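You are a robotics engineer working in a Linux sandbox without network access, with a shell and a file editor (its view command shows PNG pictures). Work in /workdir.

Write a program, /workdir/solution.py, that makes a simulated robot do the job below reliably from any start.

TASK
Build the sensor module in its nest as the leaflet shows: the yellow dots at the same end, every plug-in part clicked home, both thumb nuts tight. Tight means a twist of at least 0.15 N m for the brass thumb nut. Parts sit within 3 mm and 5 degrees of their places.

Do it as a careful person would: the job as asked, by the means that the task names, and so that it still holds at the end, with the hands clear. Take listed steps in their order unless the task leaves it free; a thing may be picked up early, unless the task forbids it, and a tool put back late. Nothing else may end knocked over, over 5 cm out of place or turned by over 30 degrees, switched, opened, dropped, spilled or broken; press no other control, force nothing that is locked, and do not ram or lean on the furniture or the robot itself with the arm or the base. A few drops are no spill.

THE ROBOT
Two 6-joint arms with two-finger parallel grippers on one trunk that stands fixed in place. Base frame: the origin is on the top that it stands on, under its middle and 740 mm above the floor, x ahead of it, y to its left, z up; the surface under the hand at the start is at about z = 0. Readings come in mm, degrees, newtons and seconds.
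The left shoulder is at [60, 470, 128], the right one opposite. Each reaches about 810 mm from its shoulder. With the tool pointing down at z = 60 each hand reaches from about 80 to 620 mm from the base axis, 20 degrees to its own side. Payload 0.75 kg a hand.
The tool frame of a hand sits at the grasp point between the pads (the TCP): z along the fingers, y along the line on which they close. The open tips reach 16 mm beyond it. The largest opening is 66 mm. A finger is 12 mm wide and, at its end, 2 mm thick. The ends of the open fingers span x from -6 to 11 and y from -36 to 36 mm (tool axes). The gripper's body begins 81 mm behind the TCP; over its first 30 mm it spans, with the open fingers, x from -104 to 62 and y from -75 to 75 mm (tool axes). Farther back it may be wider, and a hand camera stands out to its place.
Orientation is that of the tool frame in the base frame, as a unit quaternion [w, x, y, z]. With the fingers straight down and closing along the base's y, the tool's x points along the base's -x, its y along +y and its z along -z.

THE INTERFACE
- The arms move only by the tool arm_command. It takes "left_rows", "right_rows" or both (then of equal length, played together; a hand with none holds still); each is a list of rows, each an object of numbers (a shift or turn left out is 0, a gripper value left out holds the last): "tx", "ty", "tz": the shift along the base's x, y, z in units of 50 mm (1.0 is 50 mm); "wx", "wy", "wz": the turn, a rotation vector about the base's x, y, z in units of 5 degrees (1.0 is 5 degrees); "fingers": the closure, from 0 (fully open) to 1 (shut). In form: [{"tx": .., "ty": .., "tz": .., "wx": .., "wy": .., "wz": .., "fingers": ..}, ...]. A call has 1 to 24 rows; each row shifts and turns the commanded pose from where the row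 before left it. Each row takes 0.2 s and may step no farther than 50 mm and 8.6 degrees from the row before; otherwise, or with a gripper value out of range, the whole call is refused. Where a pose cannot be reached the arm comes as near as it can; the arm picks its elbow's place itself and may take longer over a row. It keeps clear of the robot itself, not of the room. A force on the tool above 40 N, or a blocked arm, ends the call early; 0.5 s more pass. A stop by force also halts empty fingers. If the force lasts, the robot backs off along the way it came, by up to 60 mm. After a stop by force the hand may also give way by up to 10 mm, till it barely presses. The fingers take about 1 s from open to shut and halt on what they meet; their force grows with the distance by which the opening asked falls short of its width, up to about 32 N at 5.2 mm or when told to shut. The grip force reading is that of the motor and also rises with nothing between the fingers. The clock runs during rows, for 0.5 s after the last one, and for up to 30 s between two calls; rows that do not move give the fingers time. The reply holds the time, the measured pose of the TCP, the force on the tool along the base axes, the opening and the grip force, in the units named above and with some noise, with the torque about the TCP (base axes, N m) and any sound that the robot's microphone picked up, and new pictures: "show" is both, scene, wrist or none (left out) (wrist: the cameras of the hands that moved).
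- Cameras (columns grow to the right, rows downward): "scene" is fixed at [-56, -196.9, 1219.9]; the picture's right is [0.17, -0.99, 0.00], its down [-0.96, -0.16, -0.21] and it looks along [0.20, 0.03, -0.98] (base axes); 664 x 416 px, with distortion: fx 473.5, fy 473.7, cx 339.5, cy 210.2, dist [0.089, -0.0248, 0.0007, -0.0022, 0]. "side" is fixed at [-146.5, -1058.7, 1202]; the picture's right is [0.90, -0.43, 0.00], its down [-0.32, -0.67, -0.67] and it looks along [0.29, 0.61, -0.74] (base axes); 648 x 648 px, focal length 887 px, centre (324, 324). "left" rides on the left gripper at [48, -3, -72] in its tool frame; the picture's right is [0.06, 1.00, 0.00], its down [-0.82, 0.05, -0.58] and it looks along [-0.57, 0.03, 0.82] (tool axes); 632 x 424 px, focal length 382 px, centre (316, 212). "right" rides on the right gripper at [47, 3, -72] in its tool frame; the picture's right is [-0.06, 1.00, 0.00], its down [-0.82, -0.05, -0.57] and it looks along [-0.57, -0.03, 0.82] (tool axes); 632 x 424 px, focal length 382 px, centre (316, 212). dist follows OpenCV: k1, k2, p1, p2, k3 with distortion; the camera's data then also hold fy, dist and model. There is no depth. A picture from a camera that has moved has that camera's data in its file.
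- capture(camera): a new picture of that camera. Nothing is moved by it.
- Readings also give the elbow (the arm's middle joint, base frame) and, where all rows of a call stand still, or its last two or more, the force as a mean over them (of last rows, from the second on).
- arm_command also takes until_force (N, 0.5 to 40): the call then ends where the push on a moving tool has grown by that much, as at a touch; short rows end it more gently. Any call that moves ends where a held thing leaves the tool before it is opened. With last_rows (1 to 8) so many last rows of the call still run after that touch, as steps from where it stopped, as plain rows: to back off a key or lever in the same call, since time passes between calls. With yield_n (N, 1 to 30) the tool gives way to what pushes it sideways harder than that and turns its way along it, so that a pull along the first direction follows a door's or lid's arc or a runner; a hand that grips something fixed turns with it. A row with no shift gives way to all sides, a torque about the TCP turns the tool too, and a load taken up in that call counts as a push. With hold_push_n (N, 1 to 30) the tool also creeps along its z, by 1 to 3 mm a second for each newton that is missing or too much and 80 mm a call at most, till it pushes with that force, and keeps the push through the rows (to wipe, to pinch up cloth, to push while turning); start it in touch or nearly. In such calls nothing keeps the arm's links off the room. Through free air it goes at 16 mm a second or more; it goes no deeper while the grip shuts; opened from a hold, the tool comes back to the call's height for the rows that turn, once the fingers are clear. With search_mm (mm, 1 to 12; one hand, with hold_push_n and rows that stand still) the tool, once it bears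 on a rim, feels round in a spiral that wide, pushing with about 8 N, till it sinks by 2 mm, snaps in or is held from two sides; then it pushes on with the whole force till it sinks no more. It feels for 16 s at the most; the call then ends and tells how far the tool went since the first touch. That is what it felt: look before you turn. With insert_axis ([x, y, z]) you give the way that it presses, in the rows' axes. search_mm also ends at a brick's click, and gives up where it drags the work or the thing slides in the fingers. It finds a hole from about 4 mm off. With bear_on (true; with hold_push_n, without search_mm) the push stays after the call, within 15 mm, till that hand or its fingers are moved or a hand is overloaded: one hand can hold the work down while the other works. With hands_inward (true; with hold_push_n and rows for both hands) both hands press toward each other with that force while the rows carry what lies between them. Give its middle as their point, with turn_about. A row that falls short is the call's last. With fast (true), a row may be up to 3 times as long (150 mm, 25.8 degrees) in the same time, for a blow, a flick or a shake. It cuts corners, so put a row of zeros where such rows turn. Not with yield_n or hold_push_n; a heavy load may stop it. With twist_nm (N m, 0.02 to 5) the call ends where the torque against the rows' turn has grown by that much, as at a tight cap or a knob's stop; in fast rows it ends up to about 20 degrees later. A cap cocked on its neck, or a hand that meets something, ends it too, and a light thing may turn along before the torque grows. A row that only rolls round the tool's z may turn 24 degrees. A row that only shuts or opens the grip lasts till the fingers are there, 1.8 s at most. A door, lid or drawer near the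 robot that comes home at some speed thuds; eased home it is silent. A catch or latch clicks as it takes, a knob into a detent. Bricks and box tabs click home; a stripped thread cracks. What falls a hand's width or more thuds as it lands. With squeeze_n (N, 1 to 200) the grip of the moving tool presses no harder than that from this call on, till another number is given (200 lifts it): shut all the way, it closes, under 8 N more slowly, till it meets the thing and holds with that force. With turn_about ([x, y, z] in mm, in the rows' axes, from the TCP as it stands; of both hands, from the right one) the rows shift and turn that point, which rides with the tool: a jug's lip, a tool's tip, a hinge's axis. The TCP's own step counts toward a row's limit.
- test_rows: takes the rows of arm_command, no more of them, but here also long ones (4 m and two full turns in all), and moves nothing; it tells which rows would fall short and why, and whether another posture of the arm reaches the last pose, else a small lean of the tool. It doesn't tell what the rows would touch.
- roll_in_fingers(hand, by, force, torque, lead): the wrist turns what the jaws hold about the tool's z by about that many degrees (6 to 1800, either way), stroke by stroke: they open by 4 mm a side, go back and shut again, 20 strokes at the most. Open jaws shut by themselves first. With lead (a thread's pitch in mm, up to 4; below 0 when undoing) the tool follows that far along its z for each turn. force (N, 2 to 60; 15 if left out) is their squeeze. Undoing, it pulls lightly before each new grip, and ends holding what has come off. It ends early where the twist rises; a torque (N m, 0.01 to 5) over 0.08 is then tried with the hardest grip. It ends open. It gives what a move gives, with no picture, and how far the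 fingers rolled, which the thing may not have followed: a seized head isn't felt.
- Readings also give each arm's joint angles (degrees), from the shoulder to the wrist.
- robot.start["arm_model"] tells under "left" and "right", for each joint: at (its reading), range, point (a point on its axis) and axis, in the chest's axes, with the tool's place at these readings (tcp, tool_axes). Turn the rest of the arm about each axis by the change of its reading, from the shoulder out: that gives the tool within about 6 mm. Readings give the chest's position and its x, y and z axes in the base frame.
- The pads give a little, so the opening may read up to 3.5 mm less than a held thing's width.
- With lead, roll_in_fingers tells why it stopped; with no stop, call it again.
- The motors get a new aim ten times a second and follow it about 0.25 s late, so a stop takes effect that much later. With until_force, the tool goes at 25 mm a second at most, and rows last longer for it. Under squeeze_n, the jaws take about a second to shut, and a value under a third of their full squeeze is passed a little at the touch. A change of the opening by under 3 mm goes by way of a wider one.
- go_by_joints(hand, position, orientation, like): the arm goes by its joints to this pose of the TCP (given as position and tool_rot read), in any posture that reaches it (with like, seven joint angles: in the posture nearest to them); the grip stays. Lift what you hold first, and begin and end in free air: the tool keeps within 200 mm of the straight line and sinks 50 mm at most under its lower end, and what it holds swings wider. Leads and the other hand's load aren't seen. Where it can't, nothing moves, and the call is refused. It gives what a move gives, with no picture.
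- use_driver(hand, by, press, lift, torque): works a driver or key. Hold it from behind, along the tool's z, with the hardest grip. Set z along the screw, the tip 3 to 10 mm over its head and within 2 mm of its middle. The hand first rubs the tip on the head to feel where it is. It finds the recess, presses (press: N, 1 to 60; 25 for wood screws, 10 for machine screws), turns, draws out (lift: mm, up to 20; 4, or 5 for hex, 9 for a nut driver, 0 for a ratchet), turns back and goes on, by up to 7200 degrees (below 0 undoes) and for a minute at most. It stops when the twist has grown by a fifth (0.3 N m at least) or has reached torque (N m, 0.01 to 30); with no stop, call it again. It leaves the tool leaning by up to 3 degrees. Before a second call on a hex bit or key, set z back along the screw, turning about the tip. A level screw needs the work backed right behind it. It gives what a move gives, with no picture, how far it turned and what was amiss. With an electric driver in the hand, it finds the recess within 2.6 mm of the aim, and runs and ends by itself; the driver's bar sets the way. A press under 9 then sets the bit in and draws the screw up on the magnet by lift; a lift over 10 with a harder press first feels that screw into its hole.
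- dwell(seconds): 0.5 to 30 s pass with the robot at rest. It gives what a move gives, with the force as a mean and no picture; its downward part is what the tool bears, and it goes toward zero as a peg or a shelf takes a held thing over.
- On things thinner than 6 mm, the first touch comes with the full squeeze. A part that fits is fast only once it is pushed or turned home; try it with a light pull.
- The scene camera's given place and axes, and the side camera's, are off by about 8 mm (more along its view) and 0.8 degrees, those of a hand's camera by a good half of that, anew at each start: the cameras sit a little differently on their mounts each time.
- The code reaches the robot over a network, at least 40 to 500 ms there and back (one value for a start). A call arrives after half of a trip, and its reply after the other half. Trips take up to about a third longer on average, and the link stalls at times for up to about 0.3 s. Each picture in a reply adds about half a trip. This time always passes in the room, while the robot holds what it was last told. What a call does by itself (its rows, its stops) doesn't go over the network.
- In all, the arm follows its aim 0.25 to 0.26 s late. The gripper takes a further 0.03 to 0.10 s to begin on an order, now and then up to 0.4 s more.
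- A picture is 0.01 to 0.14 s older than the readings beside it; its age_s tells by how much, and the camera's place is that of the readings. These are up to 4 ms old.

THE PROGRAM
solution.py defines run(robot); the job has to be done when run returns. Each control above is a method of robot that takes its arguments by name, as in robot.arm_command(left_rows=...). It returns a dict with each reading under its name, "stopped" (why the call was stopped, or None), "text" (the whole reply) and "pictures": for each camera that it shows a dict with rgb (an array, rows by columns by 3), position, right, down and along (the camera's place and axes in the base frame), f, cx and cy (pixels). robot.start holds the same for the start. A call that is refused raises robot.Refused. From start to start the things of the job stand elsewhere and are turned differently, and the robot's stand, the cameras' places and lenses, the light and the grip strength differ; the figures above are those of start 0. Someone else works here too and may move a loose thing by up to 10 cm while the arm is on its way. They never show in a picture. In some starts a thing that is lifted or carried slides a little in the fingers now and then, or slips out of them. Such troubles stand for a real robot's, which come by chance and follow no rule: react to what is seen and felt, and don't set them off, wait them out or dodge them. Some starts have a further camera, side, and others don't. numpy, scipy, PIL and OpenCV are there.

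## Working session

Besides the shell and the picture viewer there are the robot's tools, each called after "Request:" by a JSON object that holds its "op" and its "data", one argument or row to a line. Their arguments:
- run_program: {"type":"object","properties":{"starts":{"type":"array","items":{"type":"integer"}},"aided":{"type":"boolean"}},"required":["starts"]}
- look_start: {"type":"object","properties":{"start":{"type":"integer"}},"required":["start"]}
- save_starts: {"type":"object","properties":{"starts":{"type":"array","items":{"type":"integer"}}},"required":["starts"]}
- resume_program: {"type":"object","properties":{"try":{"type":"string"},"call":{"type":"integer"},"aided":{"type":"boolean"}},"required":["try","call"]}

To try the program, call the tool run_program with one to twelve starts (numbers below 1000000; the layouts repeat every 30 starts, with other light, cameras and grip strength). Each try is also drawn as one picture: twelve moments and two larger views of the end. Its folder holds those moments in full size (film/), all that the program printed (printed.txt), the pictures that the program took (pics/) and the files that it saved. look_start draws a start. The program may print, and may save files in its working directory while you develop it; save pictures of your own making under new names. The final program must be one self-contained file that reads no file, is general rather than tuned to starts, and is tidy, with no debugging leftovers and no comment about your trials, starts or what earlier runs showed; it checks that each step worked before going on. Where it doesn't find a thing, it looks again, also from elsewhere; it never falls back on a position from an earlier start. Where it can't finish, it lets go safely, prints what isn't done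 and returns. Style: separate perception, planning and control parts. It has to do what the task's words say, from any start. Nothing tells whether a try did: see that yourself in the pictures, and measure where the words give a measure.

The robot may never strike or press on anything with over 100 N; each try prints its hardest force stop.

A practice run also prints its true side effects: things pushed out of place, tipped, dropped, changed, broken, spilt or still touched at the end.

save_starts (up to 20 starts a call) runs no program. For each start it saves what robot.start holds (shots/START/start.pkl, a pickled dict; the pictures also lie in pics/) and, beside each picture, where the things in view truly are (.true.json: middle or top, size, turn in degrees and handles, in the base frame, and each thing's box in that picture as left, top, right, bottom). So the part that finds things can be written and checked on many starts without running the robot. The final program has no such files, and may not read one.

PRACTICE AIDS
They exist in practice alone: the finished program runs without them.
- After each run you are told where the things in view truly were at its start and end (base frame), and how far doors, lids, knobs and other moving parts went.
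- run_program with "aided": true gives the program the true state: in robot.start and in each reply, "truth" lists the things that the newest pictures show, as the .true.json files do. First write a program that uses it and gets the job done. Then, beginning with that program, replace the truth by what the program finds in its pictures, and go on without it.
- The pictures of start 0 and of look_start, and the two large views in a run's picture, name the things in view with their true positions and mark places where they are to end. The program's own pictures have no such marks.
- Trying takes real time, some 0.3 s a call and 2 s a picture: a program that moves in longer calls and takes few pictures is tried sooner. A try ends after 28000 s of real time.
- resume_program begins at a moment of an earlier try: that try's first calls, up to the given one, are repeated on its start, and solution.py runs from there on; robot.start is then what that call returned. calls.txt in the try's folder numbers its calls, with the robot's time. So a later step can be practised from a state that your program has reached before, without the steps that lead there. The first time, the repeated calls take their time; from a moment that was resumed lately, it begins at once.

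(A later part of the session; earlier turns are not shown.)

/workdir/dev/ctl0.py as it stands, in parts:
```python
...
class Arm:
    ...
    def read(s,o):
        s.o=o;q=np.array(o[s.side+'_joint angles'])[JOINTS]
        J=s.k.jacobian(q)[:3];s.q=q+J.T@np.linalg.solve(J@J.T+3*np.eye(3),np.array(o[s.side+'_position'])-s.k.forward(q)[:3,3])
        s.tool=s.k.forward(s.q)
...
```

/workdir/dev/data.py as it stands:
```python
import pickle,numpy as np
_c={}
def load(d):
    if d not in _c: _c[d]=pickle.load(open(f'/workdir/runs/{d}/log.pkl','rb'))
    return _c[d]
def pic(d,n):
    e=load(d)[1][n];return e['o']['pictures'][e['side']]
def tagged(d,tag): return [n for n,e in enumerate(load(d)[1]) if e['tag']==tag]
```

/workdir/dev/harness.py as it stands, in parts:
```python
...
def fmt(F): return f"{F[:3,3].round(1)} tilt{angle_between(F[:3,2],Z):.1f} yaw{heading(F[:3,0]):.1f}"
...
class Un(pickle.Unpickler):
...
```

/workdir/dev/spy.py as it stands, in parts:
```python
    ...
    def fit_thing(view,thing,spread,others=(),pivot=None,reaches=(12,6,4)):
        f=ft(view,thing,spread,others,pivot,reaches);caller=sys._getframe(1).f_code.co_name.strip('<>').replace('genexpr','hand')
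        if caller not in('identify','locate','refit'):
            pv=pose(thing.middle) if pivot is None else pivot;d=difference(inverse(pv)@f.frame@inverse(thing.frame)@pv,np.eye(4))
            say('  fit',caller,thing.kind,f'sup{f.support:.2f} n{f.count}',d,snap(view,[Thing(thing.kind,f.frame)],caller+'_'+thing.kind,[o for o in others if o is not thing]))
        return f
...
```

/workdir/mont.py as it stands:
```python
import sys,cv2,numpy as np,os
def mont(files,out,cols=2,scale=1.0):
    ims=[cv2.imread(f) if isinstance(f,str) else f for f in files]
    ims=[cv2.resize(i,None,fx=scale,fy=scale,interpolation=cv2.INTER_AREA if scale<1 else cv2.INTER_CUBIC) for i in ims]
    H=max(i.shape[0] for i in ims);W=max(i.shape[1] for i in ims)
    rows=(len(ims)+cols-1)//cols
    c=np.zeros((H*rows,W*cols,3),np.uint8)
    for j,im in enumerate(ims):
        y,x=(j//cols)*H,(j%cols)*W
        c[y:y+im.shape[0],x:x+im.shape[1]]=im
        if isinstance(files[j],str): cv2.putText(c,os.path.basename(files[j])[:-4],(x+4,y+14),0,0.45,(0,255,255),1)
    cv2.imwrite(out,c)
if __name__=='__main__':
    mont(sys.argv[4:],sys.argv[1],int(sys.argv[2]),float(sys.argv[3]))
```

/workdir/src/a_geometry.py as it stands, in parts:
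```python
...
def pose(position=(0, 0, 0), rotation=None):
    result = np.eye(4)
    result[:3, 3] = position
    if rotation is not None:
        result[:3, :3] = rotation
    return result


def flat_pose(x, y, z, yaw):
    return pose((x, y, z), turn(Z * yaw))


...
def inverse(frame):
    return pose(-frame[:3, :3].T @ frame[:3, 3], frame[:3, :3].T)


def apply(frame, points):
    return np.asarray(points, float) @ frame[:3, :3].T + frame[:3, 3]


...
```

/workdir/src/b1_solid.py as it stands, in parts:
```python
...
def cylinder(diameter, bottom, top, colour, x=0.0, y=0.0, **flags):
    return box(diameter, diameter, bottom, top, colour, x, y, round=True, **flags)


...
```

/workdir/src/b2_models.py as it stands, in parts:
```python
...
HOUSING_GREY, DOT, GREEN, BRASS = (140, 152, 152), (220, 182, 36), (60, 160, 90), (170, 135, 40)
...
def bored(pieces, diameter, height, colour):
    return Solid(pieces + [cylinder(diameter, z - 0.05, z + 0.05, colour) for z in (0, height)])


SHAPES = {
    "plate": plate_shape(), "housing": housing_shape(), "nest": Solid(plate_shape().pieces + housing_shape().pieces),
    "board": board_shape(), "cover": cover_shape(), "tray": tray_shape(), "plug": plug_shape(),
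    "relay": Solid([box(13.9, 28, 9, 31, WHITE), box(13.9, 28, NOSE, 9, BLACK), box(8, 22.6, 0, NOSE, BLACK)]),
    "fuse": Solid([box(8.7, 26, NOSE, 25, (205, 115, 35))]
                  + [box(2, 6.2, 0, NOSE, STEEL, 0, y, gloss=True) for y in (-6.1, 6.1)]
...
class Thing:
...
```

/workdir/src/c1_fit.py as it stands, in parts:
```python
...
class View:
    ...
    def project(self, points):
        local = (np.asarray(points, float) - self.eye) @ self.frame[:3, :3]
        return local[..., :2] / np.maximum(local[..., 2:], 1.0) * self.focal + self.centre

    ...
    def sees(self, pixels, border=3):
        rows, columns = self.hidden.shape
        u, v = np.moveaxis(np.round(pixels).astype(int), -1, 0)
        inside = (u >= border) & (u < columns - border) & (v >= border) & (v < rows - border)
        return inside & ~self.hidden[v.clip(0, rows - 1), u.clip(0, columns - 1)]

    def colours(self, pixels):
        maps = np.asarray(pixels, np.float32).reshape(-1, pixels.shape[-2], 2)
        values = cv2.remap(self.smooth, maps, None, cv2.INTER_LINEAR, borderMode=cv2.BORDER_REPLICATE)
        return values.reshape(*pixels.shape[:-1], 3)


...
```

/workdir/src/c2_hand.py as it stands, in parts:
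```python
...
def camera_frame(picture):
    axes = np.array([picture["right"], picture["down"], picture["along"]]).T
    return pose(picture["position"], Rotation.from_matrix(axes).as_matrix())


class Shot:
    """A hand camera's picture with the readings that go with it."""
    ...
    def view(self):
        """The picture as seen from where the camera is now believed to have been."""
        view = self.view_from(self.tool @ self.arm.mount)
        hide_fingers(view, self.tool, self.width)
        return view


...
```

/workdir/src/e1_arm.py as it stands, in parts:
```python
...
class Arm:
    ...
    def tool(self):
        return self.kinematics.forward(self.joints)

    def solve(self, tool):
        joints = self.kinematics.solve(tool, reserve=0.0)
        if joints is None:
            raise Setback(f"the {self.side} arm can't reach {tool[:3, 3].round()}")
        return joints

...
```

Request:
{"op": "run_program", "data": {
  "starts": [4,9,1,10],
  "aided": true
}}

```text
start 4: the program ran to its end; ended at 168 s after 70 calls; force stops 0; side effects: slim nut0 is still touched; picture: runs/020_start4/film.png
truly, at the start (base frame, mm): circuit board middle [44.0, -223.0, 7.0], turned 26.0 degrees; clear cover middle [473.0, -395.0, 28.0], turned 0.0 degrees; spacer middle [334.0, -41.0, 7.0], turned -155.0 degrees; spacer middle [292.0, 520.0, 7.0], turned 117.0 degrees; spacer middle [182.0, -21.0, 7.0], turned -134.0 degrees; spacer middle [110.0, 50.0, 7.0], turned 40.0 degrees; terminal plug middle [131.0, 330.0, 12.0], turned 131.0 degrees; blade fuse middle [355.0, 390.0, 13.0], turned 108.0 degrees; blade fuse middle [394.0, 132.0, 5.0], turned 42.0 degrees; relay middle [515.0, 471.0, 16.0], turned 93.0 degrees; red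 sensor card middle [240.0, 255.0, 25.0], turned -90.0 degrees; blue sensor card middle [300.0, 405.0, 25.0], turned -90.0 degrees; yellow sensor card middle [240.0, 355.0, 25.0], turned -90.0 degrees; terminal plug middle [161.0, 237.0, 12.0], turned -7.0 degrees; brass thumb nut middle [409.0, 363.0, 16.0], turned 61.0 degrees; brass thumb nut middle [331.0, 326.0, 16.0], turned -68.0 degrees
truly, at the end (base frame, mm): circuit board middle [44.0, -223.0, 7.0], turned 26.0 degrees; clear cover middle [270.0, 2.0, 56.0], turned -90.0 degrees; spacer middle [334.0, -41.0, 7.0], turned -155.0 degrees; spacer middle [292.0, 520.0, 7.0], turned 117.0 degrees; spacer middle [182.0, -21.0, 7.0], turned -134.0 degrees; spacer middle [110.0, 50.0, 7.0], turned 40.0 degrees; terminal plug middle [131.0, 330.0, 12.0], turned 131.0 degrees; blade fuse middle [355.0, 390.0, 13.0], turned 116.0 degrees; blade fuse middle [394.0, 132.0, 5.0], turned 42.0 degrees; relay middle [515.0, 471.0, 16.0], turned 93.0 degrees; red sensor card middle [240.0, 255.0, 25.0], turned -90.0 degrees; blue sensor card middle [300.0, 405.0, 25.0], turned -90.0 degrees; yellow sensor card middle [240.0, 355.0, 25.0], turned -90.0 degrees; terminal plug middle [161.0, 237.0, 12.0], turned -7.0 degrees; brass thumb nut middle [268.0, 132.0, 71.0], turned -108.0 degrees; brass thumb nut middle [341.0, 270.0, 16.0], turned -52.0 degrees
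Setback("the place of the nut isn't seen")

start 9: the program ran to its end; ended at 267 s after 90 calls; force stops 0; side effects: none; picture: runs/020_start9/film.png
truly, at the start (base frame, mm): circuit board middle [108.0, -274.0, 5.0], turned -111.0 degrees; clear cover middle [380.0, -162.0, 28.0], turned 88.0 degrees; spacer middle [248.0, 477.0, 7.0], turned -2.0 degrees; spacer middle [440.0, 287.0, 7.0], turned -132.0 degrees; spacer middle [439.0, -28.0, 7.0], turned 42.0 degrees; spacer middle [369.0, 76.0, 7.0], turned 153.0 degrees; terminal plug middle [292.0, 360.0, 21.0], turned -88.0 degrees; blade fuse middle [524.0, 368.0, 5.0], turned 164.0 degrees; blade fuse middle [139.0, 125.0, 5.0], turned -116.0 degrees; relay middle [396.0, 420.0, 24.0], turned 56.0 degrees; red sensor card middle [236.0, 258.0, 25.0], turned -88.0 degrees; blue sensor card middle [290.0, 410.0, 25.0], turned -88.0 degrees; yellow sensor card middle [232.0, 358.0, 25.0], turned -88.0 degrees; terminal plug middle [409.0, 196.0, 12.0], turned 63.0 degrees; brass thumb nut middle [502.0, 313.0, 8.0], turned -148.0 degrees; brass thumb nut middle [415.0, 156.0, 8.0], turned 87.0 degrees
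truly, at the end (base frame, mm): circuit board middle [108.0, -274.0, 5.0], turned -111.0 degrees; clear cover middle [269.0, -2.0, 56.0], turned -90.0 degrees; spacer middle [248.0, 477.0, 7.0], turned -2.0 degrees; spacer middle [440.0, 287.0, 7.0], turned -132.0 degrees; spacer middle [439.0, -28.0, 7.0], turned 42.0 degrees; spacer middle [369.0, 76.0, 7.0], turned 153.0 degrees; terminal plug middle [292.0, 360.0, 21.0], turned -88.0 degrees; blade fuse middle [524.0, 368.0, 5.0], turned 164.0 degrees; blade fuse middle [139.0, 125.0, 5.0], turned -116.0 degrees; relay middle [396.0, 420.0, 24.0], turned 56.0 degrees; red sensor card middle [236.0, 258.0, 25.0], turned -88.0 degrees; blue sensor card middle [290.0, 410.0, 25.0], turned -88.0 degrees; yellow sensor card middle [232.0, 358.0, 25.0], turned -88.0 degrees; terminal plug middle [409.0, 196.0, 12.0], turned 63.0 degrees; brass thumb nut middle [502.0, 313.0, 8.0], turned -148.0 degrees; brass thumb nut middle [269.0, 131.0, 46.0], turned 83.0 degrees

start 1: the program ran to its end; ended at 219 s after 115 calls; force stops 0; side effects: none; picture: runs/020_start1/film.png
truly, at the start (base frame, mm): circuit board middle [22.0, -265.0, 5.0], turned -149.0 degrees; clear cover middle [330.0, -477.0, 28.0], turned -88.0 degrees; spacer middle [533.0, 148.0, 7.0], turned 42.0 degrees; spacer middle [368.0, -157.0, 7.0], turned 98.0 degrees; spacer middle [72.0, 197.0, 7.0], turned -34.0 degrees; spacer middle [302.0, -200.0, 7.0], turned -21.0 degrees; terminal plug middle [332.0, 172.0, 20.0], turned 94.0 degrees; blade fuse middle [222.0, 344.0, 5.0], turned 78.0 degrees; blade fuse middle [359.0, 14.0, 5.0], turned 161.0 degrees; relay middle [335.0, 277.0, 24.0], turned -129.0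 degrees; red sensor card middle [190.0, 105.0, 25.0], turned -90.0 degrees; blue sensor card middle [250.0, 255.0, 25.0], turned -90.0 degrees; yellow sensor card middle [190.0, 205.0, 25.0], turned -90.0 degrees; terminal plug middle [346.0, 138.0, 20.0], turned 50.0 degrees; brass thumb nut middle [462.0, 82.0, 8.0], turned 147.0 degrees; brass thumb nut middle [368.0, -69.0, 8.0], turned 111.0 degrees
truly, at the end (base frame, mm): circuit board middle [16.0, -269.0, 5.0], turned -149.0 degrees; clear cover middle [69.0, -157.0, 33.0], turned -86.0 degrees; spacer middle [533.0, 148.0, 7.0], turned 42.0 degrees; spacer middle [368.0, -157.0, 7.0], turned 98.0 degrees; spacer middle [72.0, 197.0, 7.0], turned -34.0 degrees; spacer middle [302.0, -200.0, 7.0], turned -21.0 degrees; terminal plug middle [332.0, 172.0, 20.0], turned 94.0 degrees; blade fuse middle [222.0, 344.0, 5.0], turned 78.0 degrees; blade fuse middle [359.0, 14.0, 5.0], turned 161.0 degrees; relay middle [335.0, 277.0, 24.0], turned -129.0 degrees; red sensor card middle [190.0, 105.0, 25.0], turned -90.0 degrees; blue sensor card middle [250.0, 255.0, 25.0], turned -90.0 degrees; yellow sensor card middle [190.0, 205.0, 25.0], turned -90.0 degrees; terminal plug middle [346.0, 138.0, 20.0], turned 50.0 degrees; brass thumb nut middle [462.0, 82.0, 8.0], turned 147.0 degrees; brass thumb nut middle [181.0, 64.0, 14.0], turned 36.0 degrees

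start 10: the program ran to its end; ended at 240 s after 77 calls; force stops 0; side effects: slim nut1 is still touched; picture: runs/020_start10/film.png
truly, at the start (base frame, mm): circuit board middle [72.0, -217.0, 5.0], turned -86.0 degrees; clear cover middle [399.0, -423.0, 28.0], turned 103.0 degrees; spacer middle [440.0, 113.0, 7.0], turned -26.0 degrees; spacer middle [174.0, -39.0, 7.0], turned 167.0 degrees; spacer middle [447.0, -22.0, 7.0], turned -104.0 degrees; spacer middle [351.0, 85.0, 7.0], turned -178.0 degrees; terminal plug middle [320.0, 240.0, 20.0], turned 2.0 degrees; blade fuse middle [484.0, 357.0, 5.0], turned 155.0 degrees; blade fuse middle [369.0, -179.0, 5.0], turned -112.0 degrees; relay middle [98.0, 22.0, 16.0], turned 117.0 degrees; red sensor card middle [240.0, 155.0, 25.0], turned -90.0 degrees; blue sensor card middle [300.0, 305.0, 25.0], turned -90.0 degrees; yellow sensor card middle [240.0, 255.0, 25.0], turned -90.0 degrees; terminal plug middle [383.0, 180.0, 20.0], turned 35.0 degrees; brass thumb nut middle [524.0, 216.0, 8.0], turned -144.0 degrees; brass thumb nut middle [438.0, 63.0, 8.0], turned -44.0 degrees
truly, at the end (base frame, mm): circuit board middle [72.0, -217.0, 5.0], turned -86.0 degrees; clear cover middle [270.0, -102.0, 56.0], turned -90.0 degrees; spacer middle [440.0, 113.0, 7.0], turned -26.0 degrees; spacer middle [174.0, -39.0, 7.0], turned 167.0 degrees; spacer middle [447.0, -22.0, 7.0], turned -104.0 degrees; spacer middle [351.0, 85.0, 7.0], turned -178.0 degrees; terminal plug middle [320.0, 240.0, 20.0], turned 2.0 degrees; blade fuse middle [484.0, 357.0, 5.0], turned 155.0 degrees; blade fuse middle [369.0, -179.0, 5.0], turned -112.0 degrees; relay middle [98.0, 22.0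, 16.0], turned 117.0 degrees; red sensor card middle [240.0, 155.0, 25.0], turned -90.0 degrees; blue sensor card middle [300.0, 305.0, 25.0], turned -90.0 degrees; yellow sensor card middle [240.0, 255.0, 25.0], turned -90.0 degrees; terminal plug middle [383.0, 180.0, 20.0], turned 35.0 degrees; brass thumb nut middle [524.0, 216.0, 8.0], turned -144.0 degrees; brass thumb nut middle [269.0, 31.0, 47.0], turned -78.0 degrees
```

```bash
cd /workdir; for s in 4 9 1 10; do echo "#### $s"; grep -E "=====|OFF|TRUE|TAP|RUB|PRESS|DOWN|ROLL|STROKE|home|fit |plan|heard|roll|SETB|Error|Setback" runs/020_start$s/log.txt | grep -v "fit hand" | sed 's/  */ /g' | cut -c1-300; done
```

```text
#### 4
===== cover
 TRUE [473.0, -395.0, 28.0] tilt 0 yaw 0.0 [0.0, 55.0]
 plan ('right', 0, np.int64(-10)) final cost0.2+0.2 open66,66 tilt10,10 cpu0.0
 fit sight housing sup0.69 n441 [ 0.66 1.44 0.48 0.05 0.11 -0.03] v001_sight_housing.jpg
 refit cover sup0.59 n369 [ 1.64 0.7 -0.77] [ 478.4 -392.7 -2.2] tilt0.7 yaw-0.1 v002_refit_cover.jpg
home [272.25 1. 80.94] yaw 90.38914014622569 q [ 67.15 42.2 48.11 -3.51 98.17 156.52]
 TRUE [268.0, 2.0, 87.0] tilt 0 yaw -90.0 [59.0, 116.0]
 TAP [ 0.1 0.6 17.9]
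 TRUE [269.0, 2.0, 75.0] tilt 0 yaw -90.0 [47.0, 102.0]
 RUB [ 0.3 0.3 13.5]
 TRUE [269.0, 2.0, 69.0] tilt 0 yaw -90.0 [41.0, 98.0]
 TRUE [270.0, 2.0, 56.0] tilt 0 yaw -90.0 [28.0, 83.0]
 fit done cover sup0.63 n414 [ 0.94 1.17 -0.36 0.85 0.56 0.06] v007_done_cover.jpg
===== nut
 TRUE [331.0, 326.0, 16.0] tilt 0 yaw -68.0 [8.0, 24.0]
 plan ('left', 0, np.int64(0)) final cost0.0+0.4 open38,38 tilt0,0 cpu0.2
 refit nut sup0.00 n120 [0.12 0.1 0. ] [331.7 326. 7.9] tilt0.1 yaw0.0 v008_refit_nut.jpg
SETBACK the nut isn't where it was seen
 TRUE [409.0, 363.0, 16.0] tilt 0 yaw 61.0 [8.0, 24.0]
 plan ('left', 0, np.int64(0)) final cost0.0+0.4 open38,38 tilt0,0 cpu0.3
 refit nut sup0.74 n118 [ 0.28 1.62 -2.62] [410. 364.1 5.3] tilt1.5 yaw0.1 v009_refit_nut.jpg
 fit sight housing sup0.21 n90 [ 0.38 0.47 -0.02 0.01 0.03 0.05] v014_sight_housing.jpg
 tool=m.line_up(move,seat,base);say('home',tool[:3,3],'yaw',heading(tool[:3,0]),'q',arm.joints);true(m,seat.kind,goal[:3,3]);true(m,'base',goal[:3,3])
 raise Setback(f"the place of the {seat.kind} isn't seen")
<run_path>.Setback: the place of the nut isn't seen
#### 9
===== cover
 TRUE [380.0, -162.0, 28.0] tilt 0 yaw 88.0 [0.0, 55.0]
 plan ('right', 0, np.int64(0)) final cost0.0+0.0 open66,66 tilt1,0 cpu0.0
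 fit sight housing sup0.73 n473 [ 0.14 -0.06 0.22 0.05 -0.02 -0.02] v001_sight_housing.jpg
 refit cover sup0.52 n353 [ 0.92 -0.36 -0.45] [ 386. -163.3 0.6] tilt0.2 yaw87.6 v002_refit_cover.jpg
home [276.3 -2.69 81.6 ] yaw 89.65728684426874 q [ 64.96 33.42 63.17 0.43 83.24 155.32]
 TRUE [269.0, 1.0, 86.0] tilt 0 yaw -90.0 [58.0, 114.0]
 TAP [-0.5 0.2 17.8]
 TRUE [269.0, 3.0, 75.0] tilt 0 yaw -90.0 [47.0, 102.0]
 RUB [-0.3 -0.7 13. ]
 TRUE [269.0, 2.0, 69.0] tilt 1 yaw -90.0 [40.0, 98.0]
 TRUE [270.0, 2.0, 56.0] tilt 0 yaw -90.0 [28.0, 83.0]
 fit done cover sup0.65 n362 [ 0.52 0.36 -0.83 0.42 -0.09 -0.04] v007_done_cover.jpg
===== nut
 TRUE [415.0, 156.0, 8.0] tilt 0 yaw 87.0 [0.0, 16.0]
 plan ('left', 0, np.int64(0)) final cost0.0+0.4 open38,38 tilt0,0 cpu0.2
 refit nut sup0.00 n125 [-0. 0. 0.] [422. 155.7 -0.3] tilt0.1 yaw0.0 v008_refit_nut.jpg
SETBACK the nut isn't where it was seen
 TRUE [359.0, 178.0, 8.0] tilt 0 yaw 87.0 [0.0, 16.0]
 plan ('left', 0, np.int64(0)) final cost0.0+0.4 open38,38 tilt0,0 cpu0.2
 refit nut sup0.66 n122 [ 1.2 -0.2 -0.94] [365.5 177.3 -1.2] tilt0.0 yaw0.1 v009_refit_nut.jpg
 fit sight housing sup0.36 n87 [-0.53 0.52 0.06 -0. -0.07 0.13] v014_sight_housing.jpg
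home [276.52 132.1 55.35] yaw 89.23699598323644 q [ 57.45 14. 99.25 -0.49 68.01 -33.13]
 TRUE [270.0, 134.0, 73.0] tilt 1 yaw -170.0 [65.0, 81.0]
 TAP [ 0.1 -0.4 12.5]
 TRUE [270.0, 133.0, 54.0] tilt 1 yaw -170.0 [45.0, 62.0]
 DOWN [ 0. -0.8 6.6]
 DOWN [ 0. -0.9 4.9]
 DOWN [ 0. -1. 4.8]
 TRUE [270.0, 133.0, 47.0] tilt 0 yaw -169.0 [39.0, 55.0]
 STROKE [ 0.7 -0.7 -0.8]
 TRUE [270.0, 131.0, 47.0] tilt 0 yaw 86.0 [39.0, 55.0]
 STROKE [ 0.4 -1.1 -1.3]
 TRUE [270.0, 131.0, 46.0] tilt 0 yaw -3.0 [38.0, 54.0]
 STROKE [ 0.5 -0.6 -0.7]
 TRUE [270.0, 131.0, 46.0] tilt 0 yaw -122.0 [38.0, 54.0]
 STROKE [ 0.2 -0.2 -1.5]
 TRUE [270.0, 131.0, 46.0] tilt 0 yaw 178.0 [38.0, 54.0]
 STROKE [ 0.3 0. -1.2]
 TRUE [270.0, 131.0, 46.0] tilt 0 yaw 88.0 [38.0, 54.0]
#85 t235.3 roll_i l r0 {'by': 90, 'force': 15, 'torque': 0.25, 'lead': 1.0} [284.5 143.9 55.6] w 34.7 F [-0. 8. 5.] the twist at the wrist rose to the torque asked for fingers rolled: 67.0 strokes: 2 stopped: the twist at the wrist rose to the torque asked for
 ROLL [10.8 4.9 0.8] [ 56.24 16.73 101.61 -1.29 62.88 -129.43] {'stopped': 'the twist at the wrist rose to the torque asked for', 'clock': 235.3, 'fingers rolled': 67.0, 'strokes': 2}
 TRUE [271.0, 131.0, 46.0] tilt 0 yaw 31.0 [38.0, 54.0]
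#87 t263.0 roll_i l r0 {'by': 360, 'force': 15, 'torque': 0.25, 'lead': 1.0} [309. 160.2 59. ] w 0.9 F [ 3. -5. 2.] the grip shut on nothing fingers rolled: 0.0 strokes: 1 stopped: the grip shut on nothing
 ROLL [35.6 21.5 4.3] [ 52.88 15.97 102.06 -3.27 62.03 -164.13] {'stopped': 'the grip shut on nothing', 'clock': 263.0, 'fingers rolled': 0.0, 'strokes': 1}
 TRUE [269.0, 131.0, 46.0] tilt 0 yaw 83.0 [38.0, 54.0]
#89 t266.0 roll_i l r0 {'by': 1080, 'force': 15, 'torque': 0.25, 'lead': 1.0} [308.8 160.4 58.8] w 0.9 F [ 3. -4. 2.] the jaws are shut, and hold nothing fingers rolled: 0.0 strokes: 0 stopped: the jaws are shut, and hold nothing
 ROLL [35.4 21.7 4.1] [ 52.88 15.98 102.09 -3.27 62.05 -164.13] {'stopped': 'the jaws are shut, and hold nothing', 'clock': 266.0, 'fingers rolled': 0.0, 'strokes': 0}
 TRUE [269.0, 131.0, 46.0] tilt 0 yaw 83.0 [38.0, 54.0]
#### 1
===== cover
 TRUE [330.0, -477.0, 28.0] tilt 0 yaw -88.0 [0.0, 55.0]
 plan ('right', 0, np.int64(0)) final cost0.0+0.0 open66,66 tilt1,0 cpu0.0
 fit sight housing sup0.74 n474 [0.14 0.68 0.34 0.05 0.03 0.03] v001_sight_housing.jpg
 refit cover sup0.40 n346 [ 1.54 -2.26 -1.2 ] [ 324.7 -479.4 -1.6] tilt0.9 yaw91.4 v002_refit_cover.jpg
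home [ 214.08 -152.53 81.08] yaw 90.32270038364375 q [ 64.03 2.1 109.97 0.4 67.32 153.33]
 TRUE [217.0, -149.0, 89.0] tilt 1 yaw -90.0 [60.0, 118.0]
 TAP [ 0.1 1.3 17.7]
 TRUE [219.0, -146.0, 75.0] tilt 0 yaw -90.0 [47.0, 102.0]
 RUB [ 1.5 1.5 17.6]
 TRUE [221.0, -146.0, 75.0] tilt 0 yaw -90.0 [47.0, 102.0]
 TAP [-0.4 -2. 16.1]
 TRUE [219.0, -150.0, 73.0] tilt 1 yaw -90.0 [43.0, 103.0]
 TAP [-1.1 1.6 17.7]
 TRUE [218.0, -146.0, 75.0] tilt 0 yaw -90.0 [47.0, 102.0]
 RUB [-2.8 0.5 17.6]
 TRUE [217.0, -147.0, 75.0] tilt 0 yaw -90.0 [47.0, 102.0]
 TAP [ 1.6 -0.5 17.1]
 TRUE [221.0, -148.0, 74.0] tilt 0 yaw -90.0 [46.0, 102.0]
 TAP [-1.9 -0. 17.8]
 TRUE [217.0, -147.0, 75.0] tilt 0 yaw -90.0 [47.0, 102.0]
 RUB [-2.2 0.4 17.5]
 TRUE [217.0, -147.0, 75.0] tilt 0 yaw -90.0 [47.0, 102.0]
 TRUE [69.0, -157.0, 34.0] tilt 176 yaw -87.0 [-2.0, 70.0]
 fit done cover sup0.14 n291 [ 0.1 1.84 -3.48 2.14 -0.35 0.63] v007_done_cover.jpg
===== nut
 TRUE [368.0, -69.0, 8.0] tilt 0 yaw 111.0 [0.0, 16.0]
 plan ('right', 0, np.int64(0)) final cost0.0+0.4 open38,38 tilt0,0 cpu0.3
 refit nut sup0.72 n120 [ 0.53 0.08 -3.41] [363.1 -68.7 -3.6] tilt2.1 yaw0.1 v008_refit_nut.jpg
 fit sight housing sup0.44 n107 [-0.22 1.22 -0.24 -0.24 0.03 -0.1 ] v013_sight_housing.jpg
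home [213.73 -16.12 55.44] yaw 110.0530579403093 q [ 71.15 27.17 78.97 -0.14 73.54 141.13]
 TRUE [220.0, -16.0, 71.0] tilt 2 yaw -24.0 [62.0, 79.0]
 TAP [-0.5 0.1 13.3]
 TRUE [218.0, -15.0, 55.0] tilt 1 yaw -24.0 [47.0, 63.0]
 DOWN [-0.5 1. 12.8]
 DOWN [-0.5 1.6 12.2]
 DOWN [-0.4 1.9 12.2]
 TRUE [218.0, -13.0, 55.0] tilt 5 yaw -25.0 [45.0, 64.0]
#110 t212.5 roll_i r r0 {'by': 90, 'force': 15, 'torque': 0.25, 'lead': 1.0} [214.5 -6.1 69.8] w 0.0 F [ 1. -0. 2.] the grip shut on nothing fingers rolled: 0.0 strokes: 0 stopped: the grip shut on nothing
 ROLL [-0.1 4.2 13.8] [ 71.67 28.74 79.4 -0.53 71.4 165.63] {'stopped': 'the grip shut on nothing', 'clock': 212.5, 'fingers rolled': 0.0, 'strokes': 0}
 TRUE [181.0, 64.0, 14.0] tilt 141 yaw 36.0 [-3.0, 31.0]
#112 t215.5 roll_i r r0 {'by': 360, 'force': 15, 'torque': 0.25, 'lead': 1.0} [214.5 -6.2 69.6] w 0.0 F [-0. 0. 1.] the jaws are shut, and hold nothing fingers rolled: 0.0 strokes: 0 stopped: the jaws are shut, and hold nothing
 ROLL [-0.1 4.1 13.6] [ 71.66 28.76 79.41 -0.53 71.4 165.63] {'stopped': 'the jaws are shut, and hold nothing', 'clock': 215.5, 'fingers rolled': 0.0, 'strokes': 0}
 TRUE [181.0, 64.0, 14.0] tilt 141 yaw 36.0 [-3.0, 31.0]
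#114 t218.4 roll_i r r0 {'by': 1080, 'force': 15, 'torque': 0.25, 'lead': 1.0} [214.5 -6.3 69.5] w 0.0 F [-0. -0. 0.] the jaws are shut, and hold nothing fingers rolled: 0.0 strokes: 0 stopped: the jaws are shut, and hold nothing
 ROLL [-0.1 4. 13.5] [ 71.66 28.78 79.41 -0.53 71.43 165.63] {'stopped': 'the jaws are shut, and hold nothing', 'clock': 218.4, 'fingers rolled': 0.0, 'strokes': 0}
 TRUE [181.0, 64.0, 14.0] tilt 141 yaw 36.0 [-3.0, 31.0]
#### 10
===== cover
 TRUE [399.0, -423.0, 28.0] tilt 0 yaw 103.0 [0.0, 55.0]
 plan ('right', 0, np.int64(0)) final cost0.0+0.0 open66,66 tilt1,0 cpu0.0
 fit sight housing sup0.68 n486 [-0.3 0.18 0.31 0.04 0.06 0.03] v001_sight_housing.jpg
 refit cover sup0.50 n343 [ 0.15 0.42 -1.12] [ 400. -421.9 -2.1] tilt0.6 yaw102.5 v002_refit_cover.jpg
home [ 268.97 -100.62 84.14] yaw 90.44638528332543 q [ 60.2 15.43 92.02 0.29 72.36 149.78]
 TRUE [270.0, -97.0, 84.0] tilt 0 yaw -90.0 [56.0, 113.0]
 TAP [-0.2 0.3 17.8]
 TRUE [269.0, -96.0, 75.0] tilt 1 yaw -90.0 [46.0, 103.0]
 RUB [-0.1 -1.5 14.3]
 TRUE [269.0, -98.0, 71.0] tilt 1 yaw -90.0 [42.0, 100.0]
 TRUE [270.0, -98.0, 56.0] tilt 0 yaw -90.0 [28.0, 83.0]
 fit done cover sup0.62 n361 [ 0.34 -0.98 -1.71 0.64 0.74 -0.07] v007_done_cover.jpg
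===== nut
 TRUE [438.0, 63.0, 8.0] tilt 0 yaw -44.0 [0.0, 16.0]
 plan ('left', 0, np.int64(0)) final cost0.0+0.4 open38,38 tilt0,0 cpu0.3
 refit nut sup0.66 n129 [ 0.92 1.14 -4.75] [437.3 64.9 -5. ] tilt1.3 yaw0.1 v008_refit_nut.jpg
 fit sight housing sup0.37 n105 [ 0.86 2.65 -1.06 -0.08 -0.04 0.2 ] v013_sight_housing.jpg
home [269.5 35.68 50.92] yaw 90.29066672033804 q [ 64.53 28.67 76.96 -0.24 74.69 -25.12]
 TRUE [269.0, 32.0, 73.0] tilt 2 yaw 60.0 [65.0, 82.0]
 TAP [ 0.7 1.3 13.1]
 TRUE [271.0, 36.0, 55.0] tilt 2 yaw 60.0 [47.0, 64.0]
 DOWN [ 0.8 1.2 13.1]
 DOWN [ 0.8 1.2 13.1]
 DOWN [ 0.8 1.2 13.1]
 TRUE [271.0, 35.0, 55.0] tilt 2 yaw 60.0 [47.0, 64.0]
#72 t182.1 roll_i l r0 {'by': 90, 'force': 15, 'torque': 0.25, 'lead': 1.0} [268. 36.1 61.9] w 37.0 F [-0. -0. 6.] fingers rolled: 90.0 strokes: 2
 ROLL [0.9 1. 7.3] [ 64.17 29.76 79.89 -0.17 70.76 -115.32] {'stopped': None, 'clock': 182.1, 'fingers rolled': 90.0, 'strokes': 2}
 TRUE [270.0, 31.0, 47.0] tilt 0 yaw -29.0 [39.0, 55.0]
#74 t212.3 roll_i l r0 {'by': 360, 'force': 15, 'torque': 0.25, 'lead': 1.0} [264.2 37.2 66.2] w 22.8 F [ 4. -3. 1.] the arm has no room for the strokes fingers rolled: 10.0 strokes: 3 stopped: the arm has no room for the strokes
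 ROLL [-2.7 2. 11.8] [ 64.89 30.09 78.47 -1.16 73.48 -173.42] {'stopped': 'the arm has no room for the strokes', 'clock': 212.3, 'fingers rolled': 10.0, 'strokes': 3}
 TRUE [270.0, 31.0, 47.0] tilt 0 yaw -78.0 [39.0, 55.0]
#76 t238.8 roll_i l r0 {'by': 1080, 'force': 15, 'torque': 0.25, 'lead': 1.0} [262.3 38.2 66.3] w 22.8 F [ 1. -1. 0.] the arm has no room for the strokes fingers rolled: 3.0 strokes: 3 stopped: the arm has no room for the strokes
 ROLL [-4.5 2.8 12. ] [ 65.41 29.98 78.63 -2.05 73.73 -173.52] {'stopped': 'the arm has no room for the strokes', 'clock': 238.8, 'fingers rolled': 3.0, 'strokes': 3}
 TRUE [269.0, 31.0, 47.0] tilt 0 yaw -78.0 [39.0, 55.0]
```

```bash
cd /workdir
ls runs/020_start10/v* runs/020_start9/v* | xargs -n1 basename | tr '\n' ' '; python3 - <<'P'
import cv2,numpy as np,glob
from mont import mont
fs=[glob.glob(f'/workdir/runs/020_start{s}/v0{n}_*')[0] for s,n in ((10,'08'),(10,'11'),(10,'13'),(9,'14'),(9,'15'),(10,'15'))]
ims=[cv2.imread(f) for f in fs]
mont([ims[0][330:848,370:890]]+[i[150:668,370:890] for i in ims[1:]],'/tmp/m.png',3,1.0)
P
```

```text
v001_sight_housing.jpg v002_refit_cover.jpg v003_hand_cover.jpg v004_hand_cover.jpg v005_hand_cover.jpg v006_hand_cover.jpg v007_done_cover.jpg v008_refit_nut.jpg v009_hand_nut.jpg v010_hand_nut.jpg v011_hand_nut.jpg v012_hand_nut.jpg v013_sight_housing.jpg v014_nut.jpg v015_roll.jpg v016_roll.jpg v017_roll.jpg v001_sight_housing.jpg v002_refit_cover.jpg v003_hand_cover.jpg v004_hand_cover.jpg v005_hand_cover.jpg v006_hand_cover.jpg v007_done_cover.jpg v008_refit_nut.jpg v009_refit_nut.jpg v010_hand_nut.jpg v011_hand_nut.jpg v012_hand_nut.jpg v013_hand_nut.jpg v014_sight_housing.jpg v015_nut.jpg v016_roll.jpg v017_roll.jpg v018_roll.jpg 
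```

View /tmp/m.png

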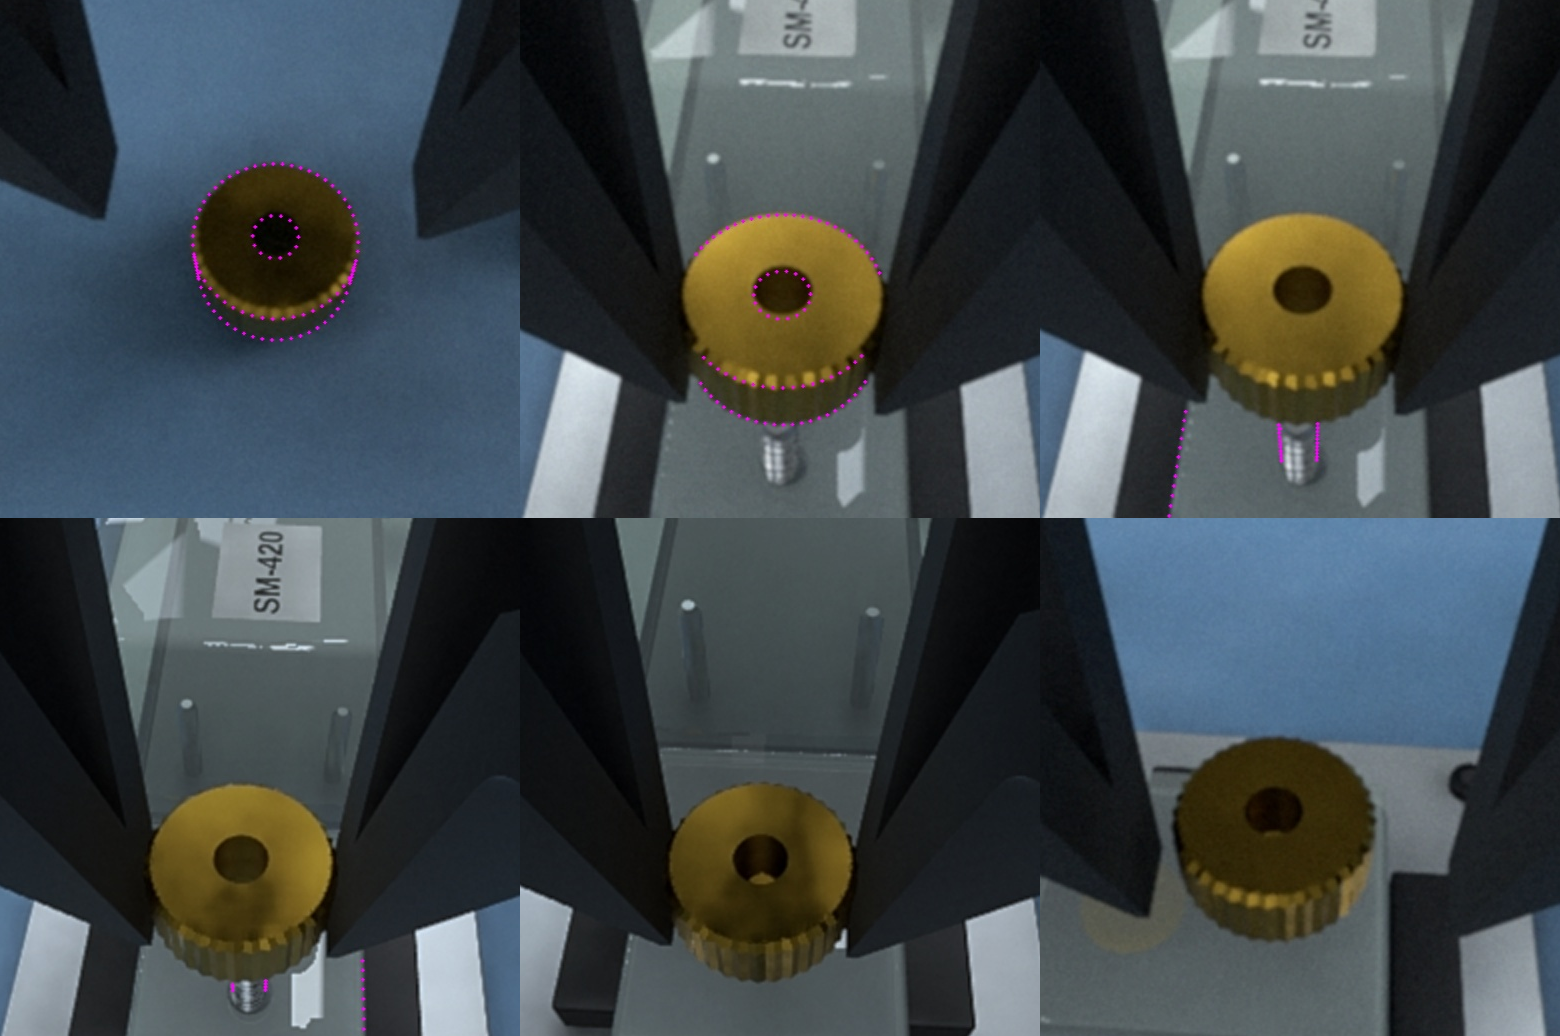

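```bash
cd /workdir && cat > dev/off.py <<'P'
from lib import *
import os,re,json
_c=os.getcwd();os.chdir('/tmp');exec(open('/workdir/dev/harness.py').read());os.chdir(_c)
def job(run,n=None):
    ck=sorted(int(f[3:-4]) for f in os.listdir(f'/workdir/runs/{run}') if f.startswith('ck_'));return Un(open(f'/workdir/runs/{run}/ck_{n or ck[-1]}.pkl','rb')).load()
def shots(run,m):
    "call number -> Shot"
    W={int(a):float(b) for a,b in re.findall(r'^#(\d+) .*? w ([\d.]+) F',open(f'/workdir/runs/{run}/log.txt').read(),re.M)};out={}
    for f in sorted(glob.glob(f'/workdir/runs/{run}/pics/*_left.json')+glob.glob(f'/workdir/runs/{run}/pics/*_right.json')):
        n,side=os.path.basename(f)[:-5].split('_');n=int(n);out[n]=(f,side,W.get(n,66))
    return out
def load(m,entry):
    f,side,w=entry;p=json.load(open(f));p=p.get('camera',p);a=m.arms[side=='right'];p['rgb']=cv2.imread(f[:-5]+'.png')[...,::-1].copy()
    for k,al in (('f','focal'),): 
        if k not in p: p[k]=p[al]
    return Shot(a,p,a.kinematics.solve(camera_frame(p)@inverse(a.given_mount),-5),w)
P
ls runs/020_start10/pics | tr '\n' ' ' | cut -c1-900; cat runs/020_start10/pics/036_right.json; grep -n -B1 "refit\|fit " runs/020_start10/log.txt | cut -c1-110
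```

```text
000_left.json 000_left.png 000_right.json 000_right.png 000_scene.json 000_scene.png 000_side.json 000_side.png 007_left.json 007_left.png 008_left.json 008_left.png 009_left.json 009_left.png 011_left.json 011_left.png 012_left.json 012_left.png 013_left.json 013_left.png 015_left.json 015_left.png 019_right.json 019_right.png 020_right.json 020_right.png 021_right.json 021_right.png 023_right.json 023_right.png 024_right.json 024_right.png 025_right.json 025_right.png 027_right.json 027_right.png 028_right.json 028_right.png 030_right.json 030_right.png 031_right.json 031_right.png 035_left.json 035_left.png 036_left.json 036_left.png 038_left.json 038_left.png 042_right.json 042_right.png 043_right.json 043_right.png 047_right.json 047_right.png 053_right.json 053_right.png 056_right.json 056_right.png 062_right.json 062_right.png 065_right.json 065_right.png 070_right.json 070_right.
35-#31 t93.2 arm_co r r15  [ 269.  -106.   162.4] w 66.0 F [2. 2. 6.]  
36:  fit sight housing sup0.68 n486 [-0.3   0.18  0.31  0.04  0.06  0.03] v001_sight_housing.jpg
--
38-#33 t100.4 arm_co r r2  [ 396.9 -417.1   83.8] w 66.0 F [2. 1. 7.]  
39:  refit cover sup0.50 n343 [ 0.15  0.42 -1.12] [ 400.  -421.9   -2.1] tilt0.6 yaw102.5 v002_refit_cover.jpg
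--
47-#38 t107.6 arm_co r r5  [ 395.7 -417.7   79.4] w 57.4 F [  0.  -0. -12.]  
48:  fit hand cover sup0.48 n350 [-0.72 -0.01  0.06 -0.17 -0.34 -0.03] v003_hand_cover.jpg
49:  fit hand cover sup0.48 n348 [-1.13  0.03  0.06 -0.76 -0.3  -0.04] v004_hand_cover.jpg
--
51-#40 t115.7 arm_co r r6  [ 268.7 -102.4  112.6] w 57.4 F [2. 3. 5.]  
52:  fit hand cover sup0.34 n437 [-0.4  -0.44  2.41 -0.17  1.41 -0.19] v005_hand_cover.jpg
53:  fit hand cover sup0.46 n423 [-1.16 -0.04  4.03  0.44  0.52  0.25] v006_hand_cover.jpg
--
78-  TRUE [270.0, -98.0, 56.0] tilt 0 yaw -90.0 [28.0, 83.0]
79:  fit done cover sup0.62 n361 [ 0.34 -0.98 -1.71  0.64  0.74 -0.07] v007_done_cover.jpg
--
88-#56 t151.2 arm_co l r7  [433.6  63.1  48.2] w 38.0 F [ 2. -3.  6.]  
89:  refit nut sup0.66 n129 [ 0.92  1.14 -4.75] [437.3  64.9  -5. ] tilt1.3 yaw0.1 v008_refit_nut.jpg
--
99-#62 t159.3 arm_co l r5  [435.2  65.9  50.1] w 22.8 F [-0.  0. -9.]  
100:  fit hand nut sup0.58 n109 [-0.97  0.11  0.1   0.   -0.1  -0.06] v009_hand_nut.jpg
101:  fit hand nut sup0.61 n109 [-1.47  0.13  0.86 -0.14 -1.13 -0.72] v010_hand_nut.jpg
102-#63 t164.4 arm_co l r20  [266.2  33.   85.8] w 22.8 F [ 1. -3.  6.]  
103:  fit hand nut sup0.60 n108 [-0.18  0.03 -0.08 -0.01 -0.3  -0.02] v011_hand_nut.jpg
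104:  fit hand nut sup0.61 n108 [-0.36  0.03  0.25 -0.   -1.71 -0.2 ] v012_hand_nut.jpg
105:  fit sight housing sup0.37 n105 [ 0.86  2.65 -1.06 -0.08 -0.04  0.2 ] v013_sight_housing.jpgcat: runs/020_start10/pics/036_right.json: No such file or directory
```

```bash
cd /workdir && df -h /workdir | tail -1; du -sh runs; cat runs/020_start10/pics/038_left.json; cat > /tmp/t.py <<'P'
import sys;sys.path.insert(0,'/workdir/dev')
from off import *
for run in ('020_start10',):
    m=job(run);S=shots(run,m)
    for n,e in S.items():
        if n>38:
            s=load(m,e);print(n,e[1],s.tool[:3,3].round(),end='; ')
P
python3 /tmp/t.py; ls runs/020_start10/pics/*true* | head -3
```

```text
/dev/vda        252G  2.9G   79G   4% /
1.3G	runs
{"position": [151.7, -41.5, 294.5], "right": [-0.4008, 0.9009, -0.1663], "down": [0.7366, 0.4248, 0.5263], "along": [0.5448, 0.0884, -0.8339], "f": 382.5, "cx": 316.0, "cy": 212.0, "age_s": 0.075}42 right [ 330. -434.  258.]; 43 right [ 271. -107.  162.]; 47 right [ 397. -418.   83.]; 53 right [ 396. -419.   79.]; 56 right [ 270. -103.  112.]; 62 right [ 269. -102.  102.]; 65 right [ 269. -103.   98.]; 70 right [ 269. -104.  108.]; 72 right [392.  52. 142.]; 76 left [435.  64.  44.]; 83 left [437.  67.  46.]; 85 left [269.  34.  82.]; 90 left [270.  37.  64.]; 94 left [270.  37.  64.]; 97 left [271.  37.  58.]; 100 left [267.  37.  62.]; 103 left [265.  38.  63.]; ls: cannot access 'runs/020_start10/pics/*true*': No such file or directory
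```

```bash
cd /workdir && cat > /tmp/t.py <<'P'
import sys;sys.path.insert(0,'/workdir/dev')
from off import *
data={'nut':[],'cover':[]}
for run,nut,cov in (('020_start10',(437,64,0),(400,-422,102.7)),('020_start9',(365.5,177.3,0),(386,-163.3,87.6)),('020_start1',(363,-68.7,0),(324,-478,91.5)),('020_start4',(410,364,8),(478,-393,0))):
    m=job(run);S=shots(run,m)
    for n,e in S.items():
        if n<38 or n>100: continue
        s=load(m,e);v=s.view();p=s.tool[:3,3]
        if np.hypot(*(p-nut)[:2])<75 and len([d for d in data['nut'] if d[0]==run])<2: 
            f=fit_thing(v,Thing('nut',pose(nut)),(3,3,.01,.3,.3,1));data['nut'].append((run,v,f.frame));print(run,n,'nut',round(f.support,2),p.round())
        if np.hypot(*(p[:2]-cov[:2]))<110 and len([d for d in data['cover'] if d[0]==run])<2 and p[2]>70 and n<50: 
            f=fit_thing(v,Thing('cover',flat_pose(*cov[:2],0,cov[2])),(3,3,.3,.2,.2,1));data['cover'].append((run,v,f.frame));print(run,n,'cover',round(f.support,2),p.round(),fmt(f.frame))
pickle.dump({k:[(r,v.rgb,v.frame,v.focal,v.centre+.5,v.hidden,f) for r,v,f in d] for k,d in data.items()},open('/tmp/d.pkl','wb'))
for D,z1,c,top in itertools.product((23.5,24),(6,7,7.7),(0.6,1.2),(16,)):
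    SHAPES['nut']=bored([cylinder(D,z1,top-c,BRASS,gloss=True),cylinder(D-2*c,top-c,top,BRASS,gloss=True,traced=False),cylinder(13.6,0,z1,BRASS,gloss=True)],6.6,top,(30,20,10))
    F=[(fit_thing(v,Thing('nut',f),(3,3,.01,.3,.3,1)),fit_thing(v,Thing('nut',f),(3,3,5,.3,.3,1)),f) for r,v,f in data['nut']]
    print(D,z1,c,top,'sup %.3f'%np.mean([a.support for a,b,f in F]),np.array([b.frame[2,3]-f[2,3] for a,b,f in F]))
ims=[]
for r,v,f in data['cover'][:4]:
    xs,ys=np.arange(-160,160,.25),np.arange(-36,36,.25);P=apply(f,np.stack([*np.meshgrid(xs,ys),np.full((len(ys),len(xs)),55.)],-1));im=(v.colours(v.project(P))*v.sees(v.project(P))[...,None]).clip(0,255).astype(np.uint8)[...,::-1].copy()
    for x in (-97.2,-93.75,-70.25,70.25,93.75,97.2): im[::4,int((x+160)*4)]=(255,0,255)
    for y in (-28.6,28.6): im[int((y+36)*4),::4]=(255,0,255)
    ims.append(im)
mont(ims,'/tmp/m.png',1)
P
python3 /tmp/t.py
```

```text
020_start10 42 cover 0.54 [ 330. -434.  258.] [ 399.4 -422.4   -0.2] tilt0.2 yaw102.7
020_start10 47 cover 0.47 [ 397. -418.   83.] [ 398.  -423.2   -1.4] tilt0.1 yaw102.5
020_start10 72 nut 0.62 [392.  52. 142.]
020_start10 76 nut 0.41 [435.  64.  44.]
020_start9 41 cover 0.56 [ 327. -219.  265.] [ 385.4 -163.3    0.2] tilt0.1 yaw87.9
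020_start9 46 cover 0.51 [ 384. -161.   84.] [ 387.3 -164.2    0.4] tilt0.0 yaw87.6
020_start9 73 nut 0.0 [396. 184. 144.]
020_start9 75 nut 0.0 [421. 157.  44.]
020_start1 42 cover 0.53 [ 253. -480.  257.] [ 323.3 -478.1   -0. ] tilt0.1 yaw91.5
020_start1 45 cover 0.36 [ 319. -480.   84.] [ 322.7 -477.3   -0.9] tilt0.1 yaw91.4
020_start4 41 cover 0.72 [ 398. -413.  266.] [ 476.3 -393.7   -0.1] tilt0.0 yaw0.1
020_start4 46 cover 0.56 [ 479. -392.   86.] [ 477.9 -392.8   -1.7] tilt0.3 yaw-0.0
020_start4 79 nut 0.68 [381. 409. 282.]
020_start4 82 nut 0.62 [409. 326. 150.]
23.5 6 0.6 16 sup 0.412 [-2.23 -3.28 -0.    0.   -0.03  1.31]
23.5 6 1.2 16 sup 0.430 [-1.65 -2.68 -0.    0.    0.38  1.85]
23.5 7 0.6 16 sup 0.418 [-2.17 -3.05 -0.    0.    0.41  1.32]
23.5 7 1.2 16 sup 0.437 [-1.61 -2.43 -0.    0.    0.53  1.98]
23.5 7.7 0.6 16 sup 0.425 [-2.02 -2.9  -0.    0.    0.57  1.49]
23.5 7.7 1.2 16 sup 0.443 [-1.48 -2.31 -0.    0.    0.67  2.11]
24 6 0.6 16 sup 0.379 [-4.62 -5.3  -0.    0.   -1.03 -1.19]
24 6 1.2 16 sup 0.394 [-4.31 -4.67  0.    0.   -0.89 -0.7 ]
24 7 0.6 16 sup 0.390 [-4.67 -5.04  0.    0.   -0.87 -1.08]
24 7 1.2 16 sup 0.402 [-4.16 -4.42  0.    0.   -0.72 -0.63]
24 7.7 0.6 16 sup 0.397 [-4.61 -4.92  0.    0.   -0.77 -1.1 ]
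24 7.7 1.2 16 sup 0.404 [-4.04 -4.34  0.    0.   -0.62 -0.5 ]
```

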